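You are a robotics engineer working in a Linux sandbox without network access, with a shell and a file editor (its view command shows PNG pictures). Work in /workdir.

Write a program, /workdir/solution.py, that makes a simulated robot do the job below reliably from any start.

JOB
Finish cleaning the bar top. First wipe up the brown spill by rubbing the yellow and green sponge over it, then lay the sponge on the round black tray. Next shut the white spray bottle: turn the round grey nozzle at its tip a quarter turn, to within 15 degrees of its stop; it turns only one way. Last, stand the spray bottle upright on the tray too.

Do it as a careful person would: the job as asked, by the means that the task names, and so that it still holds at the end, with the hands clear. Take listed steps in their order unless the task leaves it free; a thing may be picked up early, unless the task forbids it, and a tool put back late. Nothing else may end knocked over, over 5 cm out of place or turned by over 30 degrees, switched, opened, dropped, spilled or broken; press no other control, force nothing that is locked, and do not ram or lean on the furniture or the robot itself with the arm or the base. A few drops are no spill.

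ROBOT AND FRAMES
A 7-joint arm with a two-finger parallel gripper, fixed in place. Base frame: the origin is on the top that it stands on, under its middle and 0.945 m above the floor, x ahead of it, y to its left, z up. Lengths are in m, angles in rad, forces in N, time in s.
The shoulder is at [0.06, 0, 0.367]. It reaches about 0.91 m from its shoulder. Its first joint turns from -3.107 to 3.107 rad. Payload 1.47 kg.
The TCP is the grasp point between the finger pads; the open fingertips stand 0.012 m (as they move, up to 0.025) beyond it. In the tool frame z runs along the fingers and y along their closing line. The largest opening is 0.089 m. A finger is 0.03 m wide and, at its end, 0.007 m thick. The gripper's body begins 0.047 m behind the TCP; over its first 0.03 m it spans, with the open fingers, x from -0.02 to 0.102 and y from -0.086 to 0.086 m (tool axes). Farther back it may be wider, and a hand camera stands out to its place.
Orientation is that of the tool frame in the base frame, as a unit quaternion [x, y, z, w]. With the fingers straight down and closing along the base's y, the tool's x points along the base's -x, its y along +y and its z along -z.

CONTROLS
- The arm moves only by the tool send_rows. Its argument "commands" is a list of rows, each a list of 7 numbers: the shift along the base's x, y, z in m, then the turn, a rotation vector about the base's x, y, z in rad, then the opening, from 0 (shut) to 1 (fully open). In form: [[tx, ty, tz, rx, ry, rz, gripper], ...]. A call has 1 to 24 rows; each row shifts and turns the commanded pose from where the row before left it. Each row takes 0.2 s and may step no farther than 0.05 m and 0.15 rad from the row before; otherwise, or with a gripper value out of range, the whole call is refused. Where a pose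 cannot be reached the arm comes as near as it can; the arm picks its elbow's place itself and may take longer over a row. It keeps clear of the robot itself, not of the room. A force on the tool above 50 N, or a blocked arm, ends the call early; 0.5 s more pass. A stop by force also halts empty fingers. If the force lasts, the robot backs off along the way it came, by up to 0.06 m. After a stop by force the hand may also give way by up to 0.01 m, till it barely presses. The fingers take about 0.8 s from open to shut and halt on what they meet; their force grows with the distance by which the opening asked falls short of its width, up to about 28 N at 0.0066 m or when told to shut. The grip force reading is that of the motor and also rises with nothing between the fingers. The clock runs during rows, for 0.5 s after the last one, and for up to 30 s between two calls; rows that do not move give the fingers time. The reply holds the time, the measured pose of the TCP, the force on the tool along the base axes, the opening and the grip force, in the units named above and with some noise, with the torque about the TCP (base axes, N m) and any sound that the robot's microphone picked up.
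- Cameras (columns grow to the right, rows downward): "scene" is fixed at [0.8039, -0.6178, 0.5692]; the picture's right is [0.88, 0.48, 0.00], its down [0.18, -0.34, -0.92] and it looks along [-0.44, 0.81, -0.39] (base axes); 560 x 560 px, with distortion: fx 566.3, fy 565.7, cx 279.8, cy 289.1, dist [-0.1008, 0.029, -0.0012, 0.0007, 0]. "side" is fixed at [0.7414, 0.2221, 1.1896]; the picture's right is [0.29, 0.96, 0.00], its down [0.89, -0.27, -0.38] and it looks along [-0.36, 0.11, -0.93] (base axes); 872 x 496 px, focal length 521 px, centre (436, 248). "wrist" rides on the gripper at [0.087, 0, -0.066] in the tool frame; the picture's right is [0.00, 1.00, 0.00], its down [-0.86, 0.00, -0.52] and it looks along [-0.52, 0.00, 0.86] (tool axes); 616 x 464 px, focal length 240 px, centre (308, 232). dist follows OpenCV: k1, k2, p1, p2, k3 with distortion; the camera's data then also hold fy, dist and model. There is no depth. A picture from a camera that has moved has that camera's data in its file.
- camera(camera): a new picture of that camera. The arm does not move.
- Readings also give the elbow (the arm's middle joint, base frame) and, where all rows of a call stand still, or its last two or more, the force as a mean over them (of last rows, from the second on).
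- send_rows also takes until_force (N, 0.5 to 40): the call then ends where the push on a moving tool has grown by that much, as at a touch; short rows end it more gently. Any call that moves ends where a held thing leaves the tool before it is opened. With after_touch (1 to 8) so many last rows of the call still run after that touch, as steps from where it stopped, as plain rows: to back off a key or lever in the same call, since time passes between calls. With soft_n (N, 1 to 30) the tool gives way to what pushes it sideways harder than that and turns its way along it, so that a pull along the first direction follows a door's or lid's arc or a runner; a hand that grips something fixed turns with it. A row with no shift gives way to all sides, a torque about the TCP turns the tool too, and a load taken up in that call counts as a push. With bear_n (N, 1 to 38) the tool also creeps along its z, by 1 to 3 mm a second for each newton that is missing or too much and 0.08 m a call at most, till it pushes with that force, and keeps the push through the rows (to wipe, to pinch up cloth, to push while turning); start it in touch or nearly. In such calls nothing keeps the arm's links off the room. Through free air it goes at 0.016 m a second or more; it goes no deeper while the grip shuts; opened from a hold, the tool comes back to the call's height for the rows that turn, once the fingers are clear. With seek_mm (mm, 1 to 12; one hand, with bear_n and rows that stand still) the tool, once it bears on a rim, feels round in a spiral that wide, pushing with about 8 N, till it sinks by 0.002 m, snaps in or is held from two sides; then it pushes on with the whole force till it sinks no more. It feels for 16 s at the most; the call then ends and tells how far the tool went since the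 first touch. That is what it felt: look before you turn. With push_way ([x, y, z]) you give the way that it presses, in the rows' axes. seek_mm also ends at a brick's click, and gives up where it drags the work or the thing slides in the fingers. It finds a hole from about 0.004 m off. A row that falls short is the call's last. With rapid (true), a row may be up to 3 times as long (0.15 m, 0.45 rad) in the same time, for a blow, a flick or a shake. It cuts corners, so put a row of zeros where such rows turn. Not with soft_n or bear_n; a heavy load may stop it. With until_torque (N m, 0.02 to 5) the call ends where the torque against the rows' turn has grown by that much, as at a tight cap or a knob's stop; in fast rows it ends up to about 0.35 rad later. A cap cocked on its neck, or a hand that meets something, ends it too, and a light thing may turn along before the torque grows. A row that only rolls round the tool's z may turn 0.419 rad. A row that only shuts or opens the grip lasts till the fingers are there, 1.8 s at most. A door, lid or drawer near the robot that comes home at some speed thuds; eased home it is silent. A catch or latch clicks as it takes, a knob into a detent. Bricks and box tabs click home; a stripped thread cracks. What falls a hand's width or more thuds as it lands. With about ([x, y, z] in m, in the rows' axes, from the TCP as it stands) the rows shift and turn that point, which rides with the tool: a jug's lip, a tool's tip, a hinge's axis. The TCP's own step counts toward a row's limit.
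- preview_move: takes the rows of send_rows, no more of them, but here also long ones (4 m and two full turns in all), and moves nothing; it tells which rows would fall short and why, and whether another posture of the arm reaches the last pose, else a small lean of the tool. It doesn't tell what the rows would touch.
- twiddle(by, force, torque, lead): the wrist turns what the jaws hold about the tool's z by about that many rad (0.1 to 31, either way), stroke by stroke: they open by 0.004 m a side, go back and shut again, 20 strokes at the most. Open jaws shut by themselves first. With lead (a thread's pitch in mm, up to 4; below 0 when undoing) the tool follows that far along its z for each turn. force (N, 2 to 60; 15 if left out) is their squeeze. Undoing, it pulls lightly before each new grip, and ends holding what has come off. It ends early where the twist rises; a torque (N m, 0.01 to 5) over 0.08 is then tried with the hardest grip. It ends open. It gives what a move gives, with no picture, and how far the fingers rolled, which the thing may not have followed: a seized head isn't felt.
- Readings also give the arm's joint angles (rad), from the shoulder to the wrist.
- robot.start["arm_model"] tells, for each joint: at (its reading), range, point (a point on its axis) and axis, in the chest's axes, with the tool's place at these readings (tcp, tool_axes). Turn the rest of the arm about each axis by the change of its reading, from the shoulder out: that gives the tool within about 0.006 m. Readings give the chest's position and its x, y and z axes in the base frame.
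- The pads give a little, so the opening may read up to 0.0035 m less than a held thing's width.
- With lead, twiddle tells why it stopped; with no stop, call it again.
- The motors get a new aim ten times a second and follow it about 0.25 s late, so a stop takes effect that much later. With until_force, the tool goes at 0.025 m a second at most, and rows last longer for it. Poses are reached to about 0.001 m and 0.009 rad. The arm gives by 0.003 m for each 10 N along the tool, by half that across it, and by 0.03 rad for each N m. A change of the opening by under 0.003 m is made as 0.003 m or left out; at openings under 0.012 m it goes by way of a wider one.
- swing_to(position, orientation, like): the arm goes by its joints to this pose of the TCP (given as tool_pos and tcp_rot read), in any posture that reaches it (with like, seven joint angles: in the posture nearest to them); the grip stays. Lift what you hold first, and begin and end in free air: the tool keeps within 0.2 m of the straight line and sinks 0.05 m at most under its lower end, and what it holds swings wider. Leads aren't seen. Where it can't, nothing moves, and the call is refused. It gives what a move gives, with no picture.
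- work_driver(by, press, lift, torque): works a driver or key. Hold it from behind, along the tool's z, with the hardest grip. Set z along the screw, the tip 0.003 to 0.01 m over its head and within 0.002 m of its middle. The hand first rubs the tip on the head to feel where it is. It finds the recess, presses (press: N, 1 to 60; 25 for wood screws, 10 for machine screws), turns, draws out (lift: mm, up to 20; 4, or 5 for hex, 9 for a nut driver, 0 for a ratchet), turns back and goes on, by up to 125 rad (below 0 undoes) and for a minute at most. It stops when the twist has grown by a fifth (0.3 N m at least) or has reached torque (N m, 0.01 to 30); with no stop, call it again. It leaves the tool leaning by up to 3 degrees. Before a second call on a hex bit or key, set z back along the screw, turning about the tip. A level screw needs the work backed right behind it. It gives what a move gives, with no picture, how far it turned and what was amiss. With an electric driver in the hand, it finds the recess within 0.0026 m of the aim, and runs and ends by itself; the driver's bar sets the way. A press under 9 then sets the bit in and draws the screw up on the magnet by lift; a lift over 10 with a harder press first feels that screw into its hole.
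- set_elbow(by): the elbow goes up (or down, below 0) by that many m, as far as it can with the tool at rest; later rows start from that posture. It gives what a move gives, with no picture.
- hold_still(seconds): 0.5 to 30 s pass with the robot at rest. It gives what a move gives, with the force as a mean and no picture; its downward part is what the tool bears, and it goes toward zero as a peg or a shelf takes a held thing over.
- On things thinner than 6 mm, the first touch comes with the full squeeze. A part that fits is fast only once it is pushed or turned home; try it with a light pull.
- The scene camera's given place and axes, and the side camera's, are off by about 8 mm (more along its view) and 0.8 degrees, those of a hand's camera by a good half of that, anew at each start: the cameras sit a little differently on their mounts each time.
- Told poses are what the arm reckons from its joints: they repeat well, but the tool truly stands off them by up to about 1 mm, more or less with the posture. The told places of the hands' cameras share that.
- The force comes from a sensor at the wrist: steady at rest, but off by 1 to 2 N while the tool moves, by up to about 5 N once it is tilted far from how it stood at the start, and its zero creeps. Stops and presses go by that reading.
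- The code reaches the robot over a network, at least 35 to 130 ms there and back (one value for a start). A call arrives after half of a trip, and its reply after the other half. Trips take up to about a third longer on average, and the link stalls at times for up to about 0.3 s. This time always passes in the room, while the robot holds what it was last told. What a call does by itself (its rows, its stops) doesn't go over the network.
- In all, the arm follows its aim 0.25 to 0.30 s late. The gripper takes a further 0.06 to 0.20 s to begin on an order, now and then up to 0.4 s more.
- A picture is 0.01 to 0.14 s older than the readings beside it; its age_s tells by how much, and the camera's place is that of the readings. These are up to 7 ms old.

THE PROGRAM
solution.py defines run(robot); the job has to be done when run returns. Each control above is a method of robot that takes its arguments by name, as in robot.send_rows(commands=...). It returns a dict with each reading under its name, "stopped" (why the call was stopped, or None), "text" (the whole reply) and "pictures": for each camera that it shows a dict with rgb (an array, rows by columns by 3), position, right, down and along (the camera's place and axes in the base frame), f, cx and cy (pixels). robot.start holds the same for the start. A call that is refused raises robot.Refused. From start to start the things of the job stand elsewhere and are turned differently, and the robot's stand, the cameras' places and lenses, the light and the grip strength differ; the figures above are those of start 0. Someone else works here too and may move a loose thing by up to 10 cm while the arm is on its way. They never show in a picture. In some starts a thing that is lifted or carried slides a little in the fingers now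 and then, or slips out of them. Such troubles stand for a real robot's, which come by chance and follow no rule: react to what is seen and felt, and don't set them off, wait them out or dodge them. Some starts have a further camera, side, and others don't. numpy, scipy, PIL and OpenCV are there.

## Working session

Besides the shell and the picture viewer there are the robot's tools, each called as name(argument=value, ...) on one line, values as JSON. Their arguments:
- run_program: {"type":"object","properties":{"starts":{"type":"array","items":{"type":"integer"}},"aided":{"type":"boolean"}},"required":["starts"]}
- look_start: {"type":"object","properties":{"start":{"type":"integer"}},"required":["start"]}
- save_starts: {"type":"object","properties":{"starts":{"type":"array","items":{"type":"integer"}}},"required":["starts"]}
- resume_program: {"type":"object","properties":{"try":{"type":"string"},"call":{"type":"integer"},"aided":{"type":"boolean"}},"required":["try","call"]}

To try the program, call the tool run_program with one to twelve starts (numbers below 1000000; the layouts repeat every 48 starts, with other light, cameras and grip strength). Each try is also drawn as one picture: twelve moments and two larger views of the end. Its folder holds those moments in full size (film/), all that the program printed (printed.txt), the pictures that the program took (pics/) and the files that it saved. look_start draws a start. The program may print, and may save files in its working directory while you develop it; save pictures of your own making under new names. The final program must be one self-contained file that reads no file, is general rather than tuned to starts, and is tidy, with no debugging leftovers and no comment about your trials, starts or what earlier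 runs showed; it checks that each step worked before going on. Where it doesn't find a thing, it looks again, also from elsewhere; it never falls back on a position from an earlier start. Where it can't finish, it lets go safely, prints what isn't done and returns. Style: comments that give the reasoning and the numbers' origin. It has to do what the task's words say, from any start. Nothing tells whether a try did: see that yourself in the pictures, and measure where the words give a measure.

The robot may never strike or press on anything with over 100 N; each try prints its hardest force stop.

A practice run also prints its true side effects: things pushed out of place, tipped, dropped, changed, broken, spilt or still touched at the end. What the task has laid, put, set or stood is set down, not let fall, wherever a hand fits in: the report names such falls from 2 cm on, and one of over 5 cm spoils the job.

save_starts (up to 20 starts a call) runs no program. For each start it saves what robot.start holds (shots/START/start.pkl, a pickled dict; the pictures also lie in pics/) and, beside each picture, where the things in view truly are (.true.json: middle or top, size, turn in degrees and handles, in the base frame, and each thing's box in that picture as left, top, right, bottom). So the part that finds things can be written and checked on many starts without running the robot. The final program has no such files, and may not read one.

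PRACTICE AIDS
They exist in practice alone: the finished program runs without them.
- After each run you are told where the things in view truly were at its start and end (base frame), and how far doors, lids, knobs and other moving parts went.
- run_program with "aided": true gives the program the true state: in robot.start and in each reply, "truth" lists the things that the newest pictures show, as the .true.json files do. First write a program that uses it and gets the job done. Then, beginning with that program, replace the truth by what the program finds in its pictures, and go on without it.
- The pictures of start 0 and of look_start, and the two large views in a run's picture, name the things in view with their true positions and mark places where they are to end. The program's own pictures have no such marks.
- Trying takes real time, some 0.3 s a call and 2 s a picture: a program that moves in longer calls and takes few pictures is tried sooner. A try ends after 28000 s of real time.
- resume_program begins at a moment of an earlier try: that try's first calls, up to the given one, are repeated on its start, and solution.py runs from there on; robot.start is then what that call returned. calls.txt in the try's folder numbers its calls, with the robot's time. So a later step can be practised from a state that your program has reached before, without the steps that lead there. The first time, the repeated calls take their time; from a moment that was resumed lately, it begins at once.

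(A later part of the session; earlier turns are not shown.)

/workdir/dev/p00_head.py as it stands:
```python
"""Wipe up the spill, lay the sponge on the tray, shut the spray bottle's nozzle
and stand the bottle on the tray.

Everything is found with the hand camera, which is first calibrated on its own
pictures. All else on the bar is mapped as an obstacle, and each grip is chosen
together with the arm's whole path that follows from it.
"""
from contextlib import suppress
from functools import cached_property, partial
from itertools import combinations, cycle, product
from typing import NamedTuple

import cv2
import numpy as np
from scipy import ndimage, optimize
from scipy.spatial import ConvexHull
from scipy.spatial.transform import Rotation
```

run_program(starts=[213,214,215,216,217,218,219,220,221,222,223,224])

```text
start 213: the program ran to its end; ended at 425 s after 242 calls; force stops 0; side effects: none; picture: runs/017_start213/film.png
truly, at the start (base frame, m): sponge middle [0.593, 0.595, 0.016]; round tray middle [0.601, 0.177, 0.012], turned -135.0 degrees; spray bottle nozzle middle [0.296, 0.349, 0.259], turned to 90.0 degrees (shut 0.0, open 90.0); spray bottle middle [0.275, 0.304, 0.135], turned -115.0 degrees; spray bottle trigger middle [0.29, 0.337, 0.225], turned to -0.0 degrees (shut 0.0, open 20.0)
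truly, at the end (base frame, m): sponge middle [0.625, 0.243, 0.02]; round tray middle [0.601, 0.177, 0.012], turned -135.0 degrees; spray bottle nozzle middle [0.55, 0.184, 0.263], turned to 0.0 degrees (shut 0.0, open 90.0); spray bottle middle [0.529, 0.14, 0.139], turned -115.0 degrees; spray bottle trigger middle [0.545, 0.173, 0.229], turned to -0.0 degrees (shut 0.0, open 20.0); ice cube middle [0.751, -0.046, 0.221], turned -128.0 degrees; ice cube middle [0.737, -0.035, 0.194], turned -141.0 degrees; ice cube middle [0.76, -0.016, 0.194], turned -137.0 degrees; plain tall glass middle [0.449, -0.074, 0.113], turned -135.0 degrees; sugar-rimmed glass middle [0.755, -0.031, 0.113], turned -135.0 degrees; coaster middle [0.368, 0.078, 0.003], turned -127.0 degrees; scored flap middle [0.751, 0.327, 0.095], turned to 0.0 degrees (shut 0.0, open 80.0)
truly, parts that move: spray bottle nozzle turns from 0 (shut) to 90 (open) degrees: 90 at the start, -0 to 90 on the way, 0 at the end; spray bottle trigger turns from 0 (shut) to 20 (open) degrees: -0 at the start, -0 to -0 on the way, -0 at the end; ring pull turns from 0 (shut) to 85 (open) degrees: -0 at the start, -0 to -0 on the way, -0 at the end; scored flap turns from 0 (shut) to 80 (open) degrees: 0 at the start, 0 to 0 on the way, 0 at the end
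LIMITS [(-1, -1), (-1, -1), (-1, -1)]
After three rubbings the bar could not be seen to be quite clean.
shut_nozzle: the nozzle is out of reach
shut_nozzle: the nozzle is out of reach
The spill is wiped up, the nozzle is shut, and sponge and bottle are on the tray.
END rss 476 peak 507

start 214: the program ran to its end; ended at 343 s after 189 calls; force stops 0; side effects: none; picture: runs/017_start214/film.png
truly, at the start (base frame, m): sponge middle [0.531, 0.632, 0.016]; round tray middle [0.636, 0.212, 0.012], turned -135.0 degrees; spray bottle nozzle middle [0.294, 0.303, 0.259], turned to 90.0 degrees (shut 0.0, open 90.0); spray bottle middle [0.343, 0.302, 0.135], turned -1.0 degrees; spray bottle trigger middle [0.307, 0.302, 0.225], turned to -0.0 degrees (shut 0.0, open 20.0); plain tall glass middle [0.484, -0.039, 0.113], turned -135.0 degrees
truly, at the end (base frame, m): sponge middle [0.706, 0.191, 0.02]; round tray middle [0.636, 0.212, 0.012], turned -135.0 degrees; spray bottle nozzle middle [0.496, 0.234, 0.263], turned to 1.3 degrees (shut 0.0, open 90.0); spray bottle middle [0.545, 0.234, 0.139], turned 0.0 degrees; spray bottle trigger middle [0.508, 0.234, 0.229], turned to -0.0 degrees (shut 0.0, open 20.0); ice cube middle [0.786, -0.01, 0.221], turned -128.0 degrees; ice cube middle [0.773, 0.001, 0.194], turned -141.0 degrees; ice cube middle [0.796, 0.02, 0.194], turned -137.0 degrees; ice cube middle [0.801, -0.013, 0.195], turned -141.0 degrees
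truly, parts that move: spray bottle nozzle turns from 0 (shut) to 90 (open) degrees: 90 at the start, 1.1 to 90 on the way, 1.3 at the end; spray bottle trigger turns from 0 (shut) to 20 (open) degrees: -0 at the start, -0 to -0 on the way, -0 at the end; ring pull turns from 0 (shut) to 85 (open) degrees: -0 at the start, -0 to -0 on the way, -0 at the end; scored flap turns from 0 (shut) to 80 (open) degrees: 0 at the start, 0 to 0 on the way, 0 at the end; top bar drawer unit drawer slides from 0 (shut) to 475 (open) mm: 0 at the start, 0 to 0 on the way, 0 at the end
LIMITS [(-1, -1), (-1, -1), (-1, -1)]
The spill is wiped up, the nozzle is shut, and sponge and bottle are on the tray.
END rss 389 peak 459

start 215: the program ran to its end; ended at 387 s after 226 calls; force stops 0; side effects: none; picture: runs/017_start215/film.png
truly, at the start (base frame, m): sponge middle [0.214, -0.25, 0.016]; round tray middle [0.566, -0.141, 0.012], turned -45.0 degrees; spray bottle nozzle middle [0.573, -0.573, 0.259], turned to 90.0 degrees (shut 0.0, open 90.0); spray bottle middle [0.622, -0.575, 0.135], turned -1.0 degrees; twist-off cap middle [0.41, 0.135, 0.226], turned -15.0 degrees; ring pull middle [0.395, 0.018, 0.097], turned to -0.0 degrees (shut 0.0, open 85.0); scored flap middle [0.415, 0.009, 0.095], turned to 0.0 degrees (shut 0.0, open 80.0); pour spout middle [0.51, 0.253, 0.301], turned -21.0 degrees; pour spout middle [0.403, 0.29, 0.307], turned -21.0 degrees; lemon-lime soda can middle [0.403, 0.014, 0.05], turned -25.0 degrees
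truly, at the end (base frame, m): sponge middle [0.557, -0.065, 0.02]; round tray middle [0.566, -0.141, 0.012], turned -45.0 degrees; spray bottle nozzle middle [0.531, -0.172, 0.263], turned to 0.0 degrees (shut 0.0, open 90.0); spray bottle middle [0.569, -0.202, 0.139], turned -38.0 degrees; spray bottle trigger middle [0.541, -0.18, 0.229], turned to -0.0 degrees (shut 0.0, open 20.0); ice cube middle [0.788, 0.008, 0.221], turned -38.0 degrees
truly, parts that move: spray bottle nozzle turns from 0 (shut) to 90 (open) degrees: 90 at the start, -0 to 90 on the way, 0 at the end; ring pull turns from 0 (shut) to 85 (open) degrees: -0 at the start, -0 to -0 on the way, -0 at the end; scored flap turns from 0 (shut) to 80 (open) degrees: 0 at the start, 0 to 0 on the way, 0 at the end; spray bottle trigger turns from 0 (shut) to 20 (open) degrees: -0 at the start, -0 to -0 on the way, -0 at the end; top bar drawer unit drawer slides from 0 (shut) to 475 (open) mm: 0 at the start, 0 to 0 on the way, 0 at the end
LIMITS [(-1, -1), (-1, -1), (-1, -1)]
survey: not found: bottle
The spill is wiped up, the nozzle is shut, and sponge and bottle are on the tray.
END rss 400 peak 427

start 216: the program ran to its end; ended at 238 s after 180 calls; force stops 0; side effects: sponge was laid on the spill, not wiped over it; picture: runs/017_start216/film.png
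truly, at the start (base frame, m): sponge middle [0.62, 0.603, 0.016]; round tray middle [0.636, 0.212, 0.012], turned -135.0 degrees; spray bottle nozzle middle [0.188, 0.318, 0.259], turned to 90.0 degrees (shut 0.0, open 90.0); spray bottle middle [0.213, 0.276, 0.135], turned -59.0 degrees; spray bottle trigger middle [0.194, 0.307, 0.225], turned to -0.0 degrees (shut 0.0, open 20.0); plain tall glass middle [0.484, -0.039, 0.113], turned -135.0 degrees
truly, at the end (base frame, m): sponge middle [0.62, 0.603, 0.016]; round tray middle [0.636, 0.212, 0.012], turned -135.0 degrees; spray bottle nozzle middle [0.188, 0.318, 0.259], turned to 90.0 degrees (shut 0.0, open 90.0); spray bottle middle [0.213, 0.276, 0.135], turned -59.0 degrees; spray bottle trigger middle [0.194, 0.307, 0.225], turned to -0.0 degrees (shut 0.0, open 20.0)
truly, parts that move: spray bottle nozzle turns from 0 (shut) to 90 (open) degrees: 90 at the start, 90 to 90 on the way, 90 at the end; spray bottle trigger turns from 0 (shut) to 20 (open) degrees: -0 at the start, -0 to -0 on the way, -0 at the end
LIMITS [(-1, -1), (-1, -1), (-1, -1)]
survey: not found: tray
survey: not found: tray
survey: not found: tray
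survey: not found: tray
survey: not found: tray
Not done: finding the things; wiping up the spill; laying the sponge on the tray; shutting the nozzle; standing the bottle on the tray; making sure that sponge and bottle are on the tray
END rss 271 peak 288

start 217: the program ran to its end; ended at 308 s after 185 calls; force stops 0; side effects: none; picture: runs/017_start217/film.png
truly, at the start (base frame, m): sponge middle [0.652, 0.461, 0.016]; round tray middle [0.601, 0.177, 0.012], turned -135.0 degrees; spray bottle nozzle middle [0.197, 0.334, 0.259], turned to 90.0 degrees (shut 0.0, open 90.0); spray bottle middle [0.211, 0.287, 0.135], turned -73.0 degrees; spray bottle trigger middle [0.201, 0.322, 0.225], turned to -0.0 degrees (shut 0.0, open 20.0)
truly, at the end (base frame, m): sponge middle [0.674, 0.155, 0.02]; round tray middle [0.601, 0.177, 0.012], turned -135.0 degrees; spray bottle nozzle middle [0.493, 0.189, 0.263], turned to 1.4 degrees (shut 0.0, open 90.0); spray bottle middle [0.542, 0.194, 0.139], turned 6.0 degrees; spray bottle trigger middle [0.505, 0.19, 0.229], turned to -0.0 degrees (shut 0.0, open 20.0); ice cube middle [0.751, -0.045, 0.221], turned -128.0 degrees; ice cube middle [0.737, -0.035, 0.194], turned -141.0 degrees; ice cube middle [0.76, -0.016, 0.194], turned -137.0 degrees; ice cube middle [0.766, -0.049, 0.195], turned -141.0 degrees
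truly, parts that move: spray bottle nozzle turns from 0 (shut) to 90 (open) degrees: 90 at the start, 1.4 to 90 on the way, 1.4 at the end; spray bottle trigger turns from 0 (shut) to 20 (open) degrees: -0 at the start, -0 to -0 on the way, -0 at the end; scored flap turns from 0 (shut) to 80 (open) degrees: 0 at the start, 0 to 0 on the way, 0 at the end; ring pull turns from 0 (shut) to 85 (open) degrees: -0 at the start, -0 to -0 on the way, -0 at the end; top bar drawer unit drawer slides from 0 (shut) to 475 (open) mm: 0 at the start, 0 to 0 on the way, 0 at the end; second bar drawer unit drawer slides from 0 (shut) to 475 (open) mm: 0 at the start, 0 to 0 on the way, 0 at the end
LIMITS [(-1, -1), (-1, -1), (-1, -1)]
The spill is wiped up, the nozzle is shut, and sponge and bottle are on the tray.
END rss 390 peak 438

start 218: the program did not end by itself; ended at 63 s after 48 calls; force stops 0; side effects: sponge was laid on the spill, not wiped over it; picture: runs/017_start218/film.png
truly, at the start (base frame, m): sponge middle [0.566, 0.633, 0.016]; round tray middle [0.636, 0.212, 0.012], turned -135.0 degrees; spray bottle nozzle middle [0.264, 0.31, 0.259], turned to 90.0 degrees (shut 0.0, open 90.0); spray bottle middle [0.306, 0.284, 0.135], turned -32.0 degrees; spray bottle trigger middle [0.275, 0.304, 0.225], turned to -0.0 degrees (shut 0.0, open 20.0); coaster middle [0.403, 0.113, 0.003], turned -127.0 degrees
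truly, at the end (base frame, m): sponge middle [0.566, 0.633, 0.016]; round tray middle [0.636, 0.212, 0.012], turned -135.0 degrees; spray bottle nozzle middle [0.264, 0.31, 0.259], turned to 90.0 degrees (shut 0.0, open 90.0); spray bottle middle [0.306, 0.284, 0.135], turned -32.0 degrees; spray bottle trigger middle [0.275, 0.304, 0.225], turned to -0.0 degrees (shut 0.0, open 20.0)
truly, parts that move: spray bottle nozzle turns from 0 (shut) to 90 (open) degrees: 90 at the start, 90 to 90 on the way, 90 at the end; spray bottle trigger turns from 0 (shut) to 20 (open) degrees: -0 at the start, -0 to -0 on the way, -0 at the end
LIMITS [(-1, -1), (-1, -1), (-1, -1)]

start 219: the program ran to its end; ended at 269 s after 173 calls; force stops 0; side effects: none; picture: runs/017_start219/film.png
truly, at the start (base frame, m): sponge middle [0.49, 0.578, 0.016]; round tray middle [0.566, 0.142, 0.012], turned -135.0 degrees; spray bottle nozzle middle [0.263, 0.255, 0.259], turned to 90.0 degrees (shut 0.0, open 90.0); spray bottle middle [0.265, 0.205, 0.135], turned -88.0 degrees; spray bottle trigger middle [0.264, 0.242, 0.225], turned to -0.0 degrees (shut 0.0, open 20.0)
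truly, at the end (base frame, m): sponge middle [0.637, 0.127, 0.02]; round tray middle [0.566, 0.142, 0.012], turned -135.0 degrees; spray bottle nozzle middle [0.426, 0.173, 0.263], turned to 2.0 degrees (shut 0.0, open 90.0); spray bottle middle [0.475, 0.17, 0.139], turned -3.0 degrees; ice cube middle [0.715, -0.081, 0.221], turned -128.0 degrees; spray bottle trigger middle [0.438, 0.172, 0.229], turned to -0.0 degrees (shut 0.0, open 20.0); ice cube middle [0.702, -0.07, 0.194], turned -141.0 degrees; ice cube middle [0.725, -0.051, 0.194], turned -137.0 degrees; ice cube middle [0.73, -0.084, 0.195], turned -141.0 degrees; sugar-rimmed glass middle [0.719, -0.067, 0.113], turned -135.0 degrees; twist-off cap middle [0.841, 0.297, 0.226], turned -105.0 degrees; plain tall glass middle [0.414, -0.11, 0.113], turned -135.0 degrees; scored flap middle [0.715, 0.292, 0.095], turned to 0.0 degrees (shut 0.0, open 80.0); ring pull middle [0.725, 0.312, 0.097], turned to -0.0 degrees (shut 0.0, open 85.0)
truly, parts that move: spray bottle nozzle turns from 0 (shut) to 90 (open) degrees: 90 at the start, 2 to 90 on the way, 2 at the end; spray bottle trigger turns from 0 (shut) to 20 (open) degrees: -0 at the start, -0 to -0 on the way, -0 at the end; ring pull turns from 0 (shut) to 85 (open) degrees: -0 at the start, -0 to -0 on the way, -0 at the end; scored flap turns from 0 (shut) to 80 (open) degrees: 0 at the start, 0 to 0 on the way, 0 at the end
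LIMITS [(-1, -1), (-1, -1), (-1, -1)]
The spill is wiped up, the nozzle is shut, and sponge and bottle are on the tray.
END rss 408 peak 479

start 220: the program ran to its end; ended at 300 s after 174 calls; force stops 0; side effects: none; picture: runs/017_start220/film.png
truly, at the start (base frame, m): sponge middle [0.563, 0.532, 0.016]; round tray middle [0.636, 0.212, 0.012], turned -135.0 degrees; spray bottle nozzle middle [0.2, 0.192, 0.259], turned to 90.0 degrees (shut 0.0, open 90.0); spray bottle middle [0.239, 0.162, 0.135], turned -37.0 degrees; spray bottle trigger middle [0.21, 0.184, 0.225], turned to -0.0 degrees (shut 0.0, open 20.0)
truly, at the end (base frame, m): sponge middle [0.706, 0.215, 0.02]; round tray middle [0.636, 0.212, 0.012], turned -135.0 degrees; spray bottle nozzle middle [0.536, 0.175, 0.263], turned to 0.0 degrees (shut 0.0, open 90.0); spray bottle middle [0.572, 0.209, 0.139], turned 43.0 degrees; spray bottle trigger middle [0.545, 0.184, 0.229], turned to -0.0 degrees (shut 0.0, open 20.0); ice cube middle [0.786, -0.01, 0.221], turned -128.0 degrees; ice cube middle [0.773, 0.001, 0.194], turned -141.0 degrees; ice cube middle [0.796, 0.02, 0.194], turned -137.0 degrees; twist-off cap middle [0.912, 0.368, 0.226], turned -105.0 degrees; sugar-rimmed glass middle [0.79, 0.004, 0.113], turned -135.0 degrees; scored flap middle [0.786, 0.363, 0.095], turned to 0.0 degrees (shut 0.0, open 80.0); plain tall glass middle [0.484, -0.039, 0.113], turned -135.0 degrees; ring pull middle [0.795, 0.383, 0.097], turned to -0.0 degrees (shut 0.0, open 85.0); pour spout middle [1.031, 0.267, 0.301], turned -111.0 degrees
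truly, parts that move: spray bottle nozzle turns from 0 (shut) to 90 (open) degrees: 90 at the start, 0 to 90 on the way, 0 at the end; spray bottle trigger turns from 0 (shut) to 20 (open) degrees: -0 at the start, -0 to -0 on the way, -0 at the end; ring pull turns from 0 (shut) to 85 (open) degrees: -0 at the start, -0 to -0 on the way, -0 at the end; scored flap turns from 0 (shut) to 80 (open) degrees: 0 at the start, 0 to 0 on the way, 0 at the end
LIMITS [(-1, -1), (-1, -1), (-1, -1)]
The spill is wiped up, the nozzle is shut, and sponge and bottle are on the tray.
END rss 393 peak 447

start 221: the program ran to its end; ended at 290 s after 171 calls; force stops 0; side effects: none; picture: runs/017_start221/film.png
truly, at the start (base frame, m): sponge middle [0.579, 0.504, 0.016]; round tray middle [0.601, 0.177, 0.012], turned -135.0 degrees; spray bottle nozzle middle [0.222, 0.277, 0.259], turned to 90.0 degrees (shut 0.0, open 90.0); spray bottle middle [0.228, 0.228, 0.135], turned -83.0 degrees; spray bottle trigger middle [0.224, 0.264, 0.225], turned to -0.0 degrees (shut 0.0, open 20.0)
truly, at the end (base frame, m): sponge middle [0.675, 0.163, 0.02]; round tray middle [0.601, 0.177, 0.012], turned -135.0 degrees; spray bottle nozzle middle [0.499, 0.161, 0.263], turned to 0.0 degrees (shut 0.0, open 90.0); spray bottle middle [0.54, 0.189, 0.139], turned 34.0 degrees; spray bottle trigger middle [0.509, 0.168, 0.229], turned to -0.0 degrees (shut 0.0, open 20.0); ice cube middle [0.751, -0.045, 0.221], turned -128.0 degrees; ice cube middle [0.737, -0.035, 0.194], turned -141.0 degrees; ice cube middle [0.76, -0.016, 0.194], turned -137.0 degrees; ice cube middle [0.766, -0.049, 0.195], turned -141.0 degrees
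truly, parts that move: spray bottle nozzle turns from 0 (shut) to 90 (open) degrees: 90 at the start, 0 to 90 on the way, 0 at the end; spray bottle trigger turns from 0 (shut) to 20 (open) degrees: -0 at the start, -0 to -0 on the way, -0 at the end; scored flap turns from 0 (shut) to 80 (open) degrees: 0 at the start, 0 to 0 on the way, 0 at the end; ring pull turns from 0 (shut) to 85 (open) degrees: -0 at the start, -0 to -0 on the way, -0 at the end; top bar drawer unit drawer slides from 0 (shut) to 475 (open) mm: 0 at the start, 0 to 0 on the way, 0 at the end
LIMITS [(-1, -1), (-1, -1), (-1, -1)]
The spill is wiped up, the nozzle is shut, and sponge and bottle are on the tray.
END rss 391 peak 414

start 222: the program ran to its end; ended at 333 s after 190 calls; force stops 0; side effects: none; picture: runs/017_start222/film.png
truly, at the start (base frame, m): sponge middle [0.129, -0.233, 0.016]; round tray middle [0.495, -0.071, 0.012], turned -45.0 degrees; spray bottle nozzle middle [0.579, -0.522, 0.259], turned to 90.0 degrees (shut 0.0, open 90.0); spray bottle middle [0.584, -0.473, 0.135], turned 84.0 degrees
truly, at the end (base frame, m): sponge middle [0.483, 0.003, 0.02]; round tray middle [0.495, -0.071, 0.012], turned -45.0 degrees; spray bottle nozzle middle [0.546, -0.202, 0.263], turned to 0.3 degrees (shut 0.0, open 90.0); spray bottle middle [0.518, -0.162, 0.139], turned 124.0 degrees; spray bottle trigger middle [0.539, -0.192, 0.229], turned to -0.0 degrees (shut 0.0, open 20.0); twist-off cap middle [0.339, 0.205, 0.226], turned -15.0 degrees; pour spout middle [0.44, 0.324, 0.301], turned -21.0 degrees; ice cube middle [0.688, 0.089, 0.194], turned -47.0 degrees; scored flap middle [0.345, 0.079, 0.095], turned to 0.0 degrees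 (shut 0.0, open 80.0); ice cube middle [0.717, 0.079, 0.221], turned -38.0 degrees; ring pull middle [0.325, 0.088, 0.097], turned to -0.0 degrees (shut 0.0, open 85.0); ice cube middle [0.707, 0.066, 0.194], turned -51.0 degrees; pour spout middle [0.332, 0.361, 0.307], turned -21.0 degrees; lemon-lime soda can middle [0.332, 0.085, 0.05], turned -25.0 degrees; peach bellini bottle middle [0.339, 0.205, 0.113], turned -15.0 degrees; sugar-rimmed glass middle [0.703, 0.083, 0.113], turned -45.0 degrees
truly, parts that move: spray bottle nozzle turns from 0 (shut) to 90 (open) degrees: 90 at the start, 0.3 to 90 on the way, 0.3 at the end; spray bottle trigger turns from 0 (shut) to 20 (open) degrees: -0 at the start, -0 to -0 on the way, -0 at the end; ring pull turns from 0 (shut) to 85 (open) degrees: -0 at the start, -0 to -0 on the way, -0 at the end; scored flap turns from 0 (shut) to 80 (open) degrees: 0 at the start, 0 to 0 on the way, 0 at the end
LIMITS [(-1, -1), (-1, -1), (-1, -1)]
The spill is wiped up, the nozzle is shut, and sponge and bottle are on the tray.
END rss 406 peak 455

start 223: the program ran to its end; ended at 374 s after 201 calls; force stops 0; side effects: none; picture: runs/017_start223/film.png
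truly, at the start (base frame, m): sponge middle [0.527, 0.623, 0.016]; round tray middle [0.636, 0.212, 0.012], turned -135.0 degrees; spray bottle nozzle middle [0.215, 0.398, 0.259], turned to 90.0 degrees (shut 0.0, open 90.0); spray bottle middle [0.248, 0.362, 0.135], turned -47.0 degrees; spray bottle trigger middle [0.223, 0.389, 0.225], turned to -0.0 degrees (shut 0.0, open 20.0)
truly, at the end (base frame, m): sponge middle [0.703, 0.186, 0.02]; round tray middle [0.636, 0.212, 0.012], turned -135.0 degrees; spray bottle nozzle middle [0.612, 0.273, 0.263], turned to 0.0 degrees (shut 0.0, open 90.0); spray bottle middle [0.585, 0.232, 0.139], turned -123.0 degrees; spray bottle trigger middle [0.606, 0.262, 0.229], turned to -0.0 degrees (shut 0.0, open 20.0); ice cube middle [0.786, -0.01, 0.221], turned -128.0 degrees; ice cube middle [0.796, 0.02, 0.194], turned -137.0 degrees; twist-off cap middle [0.912, 0.368, 0.226], turned -105.0 degrees; scored flap middle [0.786, 0.363, 0.095], turned to 0.0 degrees (shut 0.0, open 80.0); ring pull middle [0.795, 0.383, 0.097], turned to -0.0 degrees (shut 0.0, open 85.0); lemon-lime soda can middle [0.792, 0.375, 0.05], turned -115.0 degrees; pour spout middle [1.031, 0.267, 0.301], turned -111.0 degrees
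truly, parts that move: spray bottle nozzle turns from 0 (shut) to 90 (open) degrees: 90 at the start, -0 to 90 on the way, 0 at the end; spray bottle trigger turns from 0 (shut) to 20 (open) degrees: -0 at the start, -0 to -0 on the way, -0 at the end; ring pull turns from 0 (shut) to 85 (open) degrees: -0 at the start, -0 to -0 on the way, -0 at the end; scored flap turns from 0 (shut) to 80 (open) degrees: 0 at the start, 0 to 0 on the way, 0 at the end; top bar drawer unit drawer slides from 0 (shut) to 475 (open) mm: 0 at the start, 0 to 0 on the way, 0 at the end
LIMITS [(-1, -1), (-1, -1), (-1, -1)]
stand_bottle: the arm does not take the planned posture
The spill is wiped up, the nozzle is shut, and sponge and bottle are on the tray.
END rss 454 peak 484

start 224: the program did not end by itself; ended at 68 s after 49 calls; force stops 0; side effects: sponge was laid on the spill, not wiped over it; picture: runs/017_start224/film.png
truly, at the start (base frame, m): sponge middle [0.163, -0.275, 0.016]; round tray middle [0.566, -0.141, 0.012], turned -45.0 degrees; spray bottle nozzle middle [0.6, -0.611, 0.259], turned to 90.0 degrees (shut 0.0, open 90.0); spray bottle middle [0.636, -0.577, 0.135], turned 43.0 degrees; twist-off cap middle [0.41, 0.134, 0.226], turned -15.0 degrees; pour spout middle [0.511, 0.253, 0.301], turned -21.0 degrees; pour spout middle [0.403, 0.29, 0.307], turned -21.0 degrees; ring pull middle [0.395, 0.018, 0.097], turned to -0.0 degrees (shut 0.0, open 85.0); scored flap middle [0.415, 0.008, 0.095], turned to 0.0 degrees (shut 0.0, open 80.0); peach bellini bottle middle [0.41, 0.134, 0.113], turned -15.0 degrees; lemon-lime soda can middle [0.403, 0.014, 0.05], turned -25.0 degrees; spirit measure middle [0.269, 0.035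, 0.044], turned -45.0 degrees
truly, at the end (base frame, m): sponge middle [0.163, -0.275, 0.016]; round tray middle [0.566, -0.141, 0.012], turned -45.0 degrees; spray bottle nozzle middle [0.6, -0.611, 0.259], turned to 90.0 degrees (shut 0.0, open 90.0); spray bottle middle [0.636, -0.577, 0.135], turned 43.0 degrees; twist-off cap middle [0.41, 0.134, 0.226], turned -15.0 degrees; ring pull middle [0.395, 0.018, 0.097], turned to -0.0 degrees (shut 0.0, open 85.0); scored flap middle [0.415, 0.008, 0.095], turned to 0.0 degrees (shut 0.0, open 80.0)
truly, parts that move: spray bottle nozzle turns from 0 (shut) to 90 (open) degrees: 90 at the start, 90 to 90 on the way, 90 at the end; ring pull turns from 0 (shut) to 85 (open) degrees: -0 at the start, -0 to -0 on the way, -0 at the end; scored flap turns from 0 (shut) to 80 (open) degrees: 0 at the start, 0 to 0 on the way, 0 at the end; spray bottle trigger turns from 0 (shut) to 20 (open) degrees: -0 at the start, -0 to -0 on the way, -0 at the end
LIMITS [(-1, -1), (-1, -1), (-1, -1)]
```

```bash
cd /workdir; tail -n 22 runs/017_start218/spy.txt | cut -c1-200; echo; tail -n 22 runs/017_start224/spy.txt | cut -c1-200; ls -la --time-style=full-iso runs/017_start218 | head -12
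```

```text
32 sweep<survey<attempt PIC 8 rss 115 peak 115
33 sweep<survey<attempt swing_to t 37.8 [0.4124, 0.4935, 0.5378] F [-0.5, -0.7, 0.2] M [0.1, -0.07, 0.0] gap 0.0887 0.1 dq 0.003  
35 sweep<survey<attempt PIC 9 rss 117 peak 116
    find_tray (array([0.634, 0.208, 0.   ]), 0.0, 'flat')
    find_bottle (array([0.308, 0.282, 0.   ]), 328.9, 'flat')
    find_sponge (array([0.565, 0.632, 0.   ]), 1.5, 'flat')
    find_spill (869, array([0.431, 0.455, 0.   ]))
    plan look_from 192 (153, 0.055, array([ 1.257, -0.061, -0.268,  1.534, -0.023,  1.677, -0.561])) 2.2s
36 look_from<overview<map_room swing_to t 49.6 [0.3093, 0.3647, 0.5251] F [0.1, 0.2, -0.2] M [-0.02, 0.01, 0.0] gap 0.0887 0.1 dq 0.003  
38 look_from<overview<map_room PIC 10 rss 267 peak 287
    plan look_from 192 (188, 0.055, array([ 0.631, -0.146, -0.234,  1.689,  0.303,  1.629, -0.561])) 1.4s
39 look_from<overview<map_room swing_to t 53.4 [0.418, 0.2279, 0.515] F [0.0, -0.4, -0.4] M [0.07, 0.02, 0.0] gap 0.0887 0.0 dq 0.002  
41 look_from<overview<map_room PIC 11 rss 254 peak 287
    find_bottle (array([0.308, 0.283, 0.   ]), -31.8, 'flat')
    plan look_from 192 (174, 0.055, array([ 0.803,  0.296, -0.286,  1.44 ,  0.718,  1.082, -1.184])) 0.8s
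42 look_from<overview<map_room swing_to t 57.9 [0.5495, 0.4352, 0.4842] F [-1.2, -1.4, -0.1] M [0.18, -0.14, -0.11] gap 0.0887 0.2 dq 0.002  
44 look_from<overview<map_room PIC 12 rss 280 peak 287
    plan look_from 192 (118, 0.055, array([ 1.515,  0.3  , -0.282,  1.5  , -0.409,  0.964, -0.686])) 0.7s
45 look_from<overview<map_room swing_to t 60.5 [0.4412, 0.5175, 0.4418] F [-0.6, -0.4, -0.1] M [0.06, -0.1, -0.02] gap 0.0887 0.0 dq 0.003  
46 look_from<overview<map_room swing_to t 62.0 [0.3219, 0.599, 0.4534] F [-1.7, 0.0, 0.3] M [-0.01, -0.17, -0.07] gap 0.0887 0.1 dq 0.005  
48 look_from<overview<map_room PIC 13 rss 266 peak 287
    find_sponge (array([0.565, 0.633, 0.   ]), 0.7, 'flat')

33 sweep<survey<attempt PIC 8 rss 115 peak 115
34 sweep<survey<attempt swing_to t 40.2 [0.414, 0.4934, 0.5375] F [0.7, -0.5, -0.2] M [0.08, 0.1, 0.03] gap 0.0888 0.0 dq 0.003  
36 sweep<survey<attempt PIC 9 rss 117 peak 117
    find_tray (array([ 0.562, -0.14 ,  0.   ]), 0.0, 'flat')
    find_bottle (array([ 0.633, -0.574,  0.   ]), 44.0, 'flat')
    find_sponge (array([ 0.16 , -0.274,  0.   ]), 52.9, 'flat')
    find_spill (935, array([ 0.318, -0.345,  0.   ]))
    plan look_from 192 (155, 0.055, array([-0.165,  0.272, -0.502,  1.481, -0.141,  0.884, -0.062])) 0.3s
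37 look_from<overview<map_room swing_to t 52.9 [0.6962, 0.0941, 0.5098] F [0.1, 0.2, -0.1] M [-0.02, 0.02, 0.0] gap 0.0888 0.0 dq 0.002  
38 look_from<overview<map_room swing_to t 54.3 [0.5853, -0.4059, 0.4935] F [-0.4, -0.8, -0.1] M [0.08, -0.04, 0.05] gap 0.0888 0.1 dq 0.002  
40 look_from<overview<map_room PIC 10 rss 265 peak 297
    plan look_from 192 (163, 0.055, array([-0.537,  0.248, -0.505,  1.504,  0.455,  0.914, -0.062])) 0.7s
41 look_from<overview<map_room swing_to t 57.1 [0.4667, -0.5184, 0.494] F [0.2, 0.1, 0.2] M [0.01, 0.04, -0.01] gap 0.0888 0.1 dq 0.003  
43 look_from<overview<map_room PIC 11 rss 267 peak 297
    find_bottle (array([ 0.634, -0.574,  0.   ]), 44.0, 'flat')
    plan look_from 192 (183, 0.055, array([-0.768, -0.315, -0.289,  1.772, -0.091,  1.685, -0.187])) 2.5s
44 look_from<overview<map_room swing_to t 61.9 [0.2135, -0.3375, 0.5246] F [-0.2, -0.1, -0.2] M [0.02, -0.04, 0.0] gap 0.0888 0.2 dq 0.001  
46 look_from<overview<map_room PIC 12 rss 257 peak 297
    plan look_from 192 (99, 0.055, array([-0.193, -0.448, -0.018,  2.055, -0.297,  1.754, -0.935])) 22.8s
47 look_from<overview<map_room swing_to t 66.8 [0.325, -0.1333, 0.472] F [0.3, -0.1, -0.5] M [0.0, 0.07, -0.02] gap 0.0888 0.1 dq 0.001  
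49 look_from<overview<map_room PIC 13 rss 246 peak 297
    find_sponge (array([ 0.16 , -0.274,  0.   ]), 52.9, 'flat')
total 1164
drwxr-xr-x  4 agent agent    4096 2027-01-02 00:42:55.646941805 +0000 .
drwxr-xr-x 52 agent agent    4096 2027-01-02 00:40:45.378937777 +0000 ..
-rw-r--r--  1 agent agent     897 1970-01-01 00:00:00.000000000 +0000 calls.txt
drwxr-xr-x  2 agent agent    4096 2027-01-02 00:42:55.010941785 +0000 film
-rw-r--r--  1 agent agent 1051571 1970-01-01 00:00:00.000000000 +0000 film.png
drwxr-xr-x  2 agent agent    4096 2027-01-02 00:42:23.499884068 +0000 pics
-rw-r--r--  1 agent agent      38 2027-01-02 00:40:45.262937774 +0000 printed.txt
-rw-r--r--  1 agent agent  103109 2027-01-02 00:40:44.468135487 +0000 solution.py
-rw-r--r--  1 agent agent    4180 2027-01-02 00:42:25.610940876 +0000 spy.txt
```

```bash
cd /workdir; ls; ls dev; wc -l dev/p*.py; cat dev/build.sh; cat dev/spy.py; cat dev/pv.py
```

```text
__pycache__
dev
pics
runs
shots
solution.py
start0
E.npy
R0.npy
R1.npy
aided.sh
b.png
brief.py
build.sh
c.png
c1.py
c10.py
c11.py
c12.py
c13.py
c14.py
c15.py
c16.py
c17.py
c18.py
c19.py
c2.py
c20.py
c21.py
c22.py
c23.py
c24.py
c25.py
c26.py
c27.py
c28.py
c29.py
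c3.py
c30.py
c31.py
c32.py
c33.py
c34.py
c35.py
c36.py
c4.py
c5.py
c6.py
c7.py
c8.py
c9.py
carve.npz
carve.py
common.py
e1.py
e2.py
e3.py
e4.py
explib.py
expplan.py
fake.py
kin0.py
log.pkl
o.png
o0.txt
o1.txt
off.pkl
ortho.py
p00_head.py
p10_arm.py
p20_room.py
p30_view.py
p31_find.py
p32_bottle.py
p33_map.py
p40_hand.py
p50_job.py
p50_old.py
pv.py
rect.py
rim.py
scene0.png
scene1.png
scene2.png
scene3.png
sheet.py
showc.py
side0.png
side1.png
spy.py
spy.txt
stub.py
t1.py
t2.py
t3.py
t4.py
t5.py
t6.py
t7.py
t8.py
truthworld.py
v.png
    18 dev/p00_head.py
   180 dev/p10_arm.py
   231 dev/p20_room.py
   267 dev/p30_view.py
   133 dev/p31_find.py
   177 dev/p32_bottle.py
   100 dev/p33_map.py
   132 dev/p40_hand.py
   728 dev/p50_job.py
   564 dev/p50_old.py
    26 dev/pv.py
  2556 total
cd /workdir/dev
python - "$@" <<'P'
import sys
parts=[open(f).read().strip('\n') for f in 'p00_head.py p10_arm.py p20_room.py p30_view.py p31_find.py p32_bottle.py p33_map.py p40_hand.py p50_job.py'.split()+sys.argv[1:]]
open('../solution.py','w').write('\n\n\n'.join(parts)+'\n')
P
python -m py_compile ../solution.py; wc -l ../solution.py
import pickle,time,sys,builtins,io
import faulthandler,resource
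_OUT=open('spy.txt','w',buffering=1)
faulthandler.enable(_OUT)
def print(*a,**k):
    builtins.print(*a,file=_OUT,**k)
    f=sys._getframe(1)
    if f.f_code.co_name in ('attempt','wipe','run') or 'LOOSE' in str(a[0]) and 'sponge' not in str(a):builtins.print(*a,**k)
np.set_printoptions(precision=3,suppress=True,linewidth=200)
if 'TRUTH' not in globals():TRUTH={}
LOG=[];JOB=[]
_ji=Job.__init__
def _j(s,r):JOB[:]=[s];_ji(s,r)
Job.__init__=_j
def _truth(r):
    for t in r.get('truth',[]) or []:
        o=TRUTH.get(t['name'])
        if o and t['name'] in ('sponge','spray bottle','round tray','coaster','spirit measure','plain tall glass','sugar dish','lemon-lime soda can','sugar-rimmed glass') and np.linalg.norm(np.array(o['centre'])-t['centre'])>.006:print('      TRUTH moved' if JOB and (JOB[0].holds and JOB[0].holds in t['name']) else '      TRUTH LOOSE',t['name'],o['centre'],'->',t['centre'],t.get('tilt',''))
        TRUTH[t['name']]=t
class Spy:
    def __init__(s,r):s.r=r;s.start=r.start;s.Refused=r.Refused;_truth(r.start);s.last=r.start;s.n=0
    def __getattr__(s,name):
        def f(**k):
            r=getattr(s.r,name)(**k);s.n+=1;_truth(r)
            fr=sys._getframe(1);names=[]
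            while fr is not None and len(names)<3:
                if type(fr.f_locals.get('self')).__name__=='Job':names.append(fr.f_code.co_name)
                fr=fr.f_back
            who='<'.join(names)
            if name=='camera':
                LOG.append(dict(n=s.n,who=who,pic={a:b for a,b in r['pictures'][k['camera']].items() if a!='rgb'},png=cv2.imencode('.png',r['pictures'][k['camera']]['rgb'])[1],q=s.last['joint angles'],tool=(np.array(s.last['tool_pos']),Rotation.from_quat(s.last['tcp_rot']).as_matrix()),gap=s.last['finger_gap'],truth=dict(TRUTH),seen=[t['name'] for t in r.get('truth',[]) or []]));print(s.n,who,'PIC',len(LOG)-1,_rss())
            else:
                s.last=r
                extra=[l[:120] for l in r['text'].split('\n') if not l.startswith(('t:','tool_pos','tcp_rot','ft_f','wrist_t','finger_g','gripper_f','joint a','elbow','chest','joints allow','mean force','stopped in'))]
                if name!='hold_still' or extra or 'stand_b' in who:print(s.n,who,name,'t',r['t'],r['tool_pos'],'F',r['ft_force'],'M',r.get('wrist_torque'),'gap',r['finger_gap'],r['gripper_force'],'dq %.3f'%np.linalg.norm(JOB[0].arm.balls(np.array(r['joint angles']),hand_balls(.05))[0]-JOB[0].arm.balls(np.array(k['like']),hand_balls(.05))[0],axis=1)[4:].max() if 'like' in k else '',(r['stopped'] or '')[:70],extra or '')
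                if 'like' in k and abs(np.array(r['joint angles'])-k['like']).max()>.2:print('    like',np.array(k['like']),'got',np.array(r['joint angles']))
            return r
        return f
_run=run
_plan=Room.plan
def _p(self,paths,stages,now,costs=0.0,start=None):
    t=time.time();r=_plan(self,paths,stages,now,costs,start);print('    plan',sys._getframe(2).f_code.co_name,len(paths),r and (int(r.index),round(float(r.clearance),3),r.posture),'%.1fs'%(time.time()-t));return r
Room.plan=_p
def _log(name,show):
    f=globals()[name]
    def g(*a,**k):
        r=f(*a,**k);print('    '+name,show(r));return r
    globals()[name]=g
_fb=lambda t:t and (t.place,round(float(np.degrees(t.yaw)),1),t.rest)
for _n in ('find_tray','find_bottle','find_sponge'):_log(_n,_fb)
_log('find_spill',lambda p:None if p is None else (len(p),p.mean(0)))
_log('spill_remains',lambda r:(len(r[0]),r[1]))
_log('nozzle_scores',lambda r:(int(r.argmax()),round(float(r.max()),2)))
_bm=bottle_match
def bottle_match(v,b):
    r=_bm(v,b)
    if sys._getframe(1).f_code.co_name=='bottle_in_place':print('    match %.2f'%r)
    return r
def run(robot):
    print('LIMITS',[resource.getrlimit(getattr(resource,'RLIMIT_'+n)) for n in ('AS','DATA','CPU')])
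    try:_run(Spy(robot))
    finally:
        pickle.dump(dict(log=LOG,start={k:v for k,v in robot.start.items() if k!='pictures'}),open('log.pkl','wb'))
        print('END',_rss())
import sys,pickle,glob,time,os
exec(''.join(open('/workdir/dev/'+f).read() for f in 'p00_head.py p10_arm.py p20_room.py truthworld.py p30_view.py'.split()+[f for f in ['p31_find.py','p32_bottle.py','p33_map.py'] if os.path.exists('/workdir/dev/'+f)]))
np.set_printoptions(precision=4,suppress=True,linewidth=200)
RUNS=[f[:-8] for f in sorted(glob.glob('/workdir/runs/*/log.pkl')) if f.split('/')[3][:3]>='008']
def loadrun(d,cal=True):
    if not os.path.isdir(str(d)):d=[r for r in RUNS if r.endswith('start%s'%d) or str(d)==r.split('/')[-1]][-1]
    D=pickle.load(open(d+'/log.pkl','rb'));A=Arm(D['start']);M=Mount();V=[]
    for e in D['log']:
        pic=dict(e['pic'],rgb=cv2.imdecode(e['png'],1));v=View(pic,M,e.get('tool') or A.pose(e['q']),e['gap'],A.balls(np.array(e['q']),hand_balls(e['gap'])));v.e=e;v.who=e['who'];v.T=e['truth'];V.append(v)
    if cal:
        if os.path.exists(d+'/mount.npy'):M.error=np.load(d+'/mount.npy');M.balance(V[:10])
        else:M.calibrate(V[:10]);np.save(d+'/mount.npy',M.error)
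    return A,M,V
def sheet(ims,cols,w,name='/workdir/dev/v.png'):
    ims=[cv2.resize(np.ascontiguousarray(i if i.ndim==3 else np.dstack([i]*3)).astype(np.uint8),(w,int(w*i.shape[0]/i.shape[1])),interpolation=cv2.INTER_AREA if w<i.shape[1] else cv2.INTER_NEAREST) for i in ims]
    h=max(i.shape[0] for i in ims);S=np.zeros((h*-(-len(ims)//cols),w*cols,3),np.uint8)
    for k,i in enumerate(ims):S[k//cols*h:k//cols*h+i.shape[0],k%cols*w:k%cols*w+w]=i
    cv2.imwrite(name,S[...,::-1])
def truebottle(v):
    W=TW(v.T);return Thing(W.b+(v.T['spray bottle']['centre'][2]-.135)*EZ*(v.T['spray bottle']['centre'][2]>.1375),W.by)
def drawb(v,b,r=70,k=3):
    u=np.round(v.project(b.to_base([-.012,0,.235]))).astype(int);I=np.pad(v.rgb,((r,r),(r,r),(0,0)))[max(u[1],0):max(u[1],0)+2*r,max(u[0],0):max(u[0],0)+2*r]
    if I.size==0:return np.zeros((2*r*k,2*r*k,3),np.uint8)
    I=cv2.resize(I,None,fx=k,fy=k,interpolation=cv2.INTER_CUBIC);P,n,i,o=bottle_edges(v,b)
    for p,c in zip(v.project(b.to_base(P)),i):cv2.circle(I,tuple(np.round((p-np.maximum(u,0)+r+.5)*k-.5).astype(int)),1,[0,(255,0,0),(255,0,255),(255,255,0)][c],-1)
    return I
```

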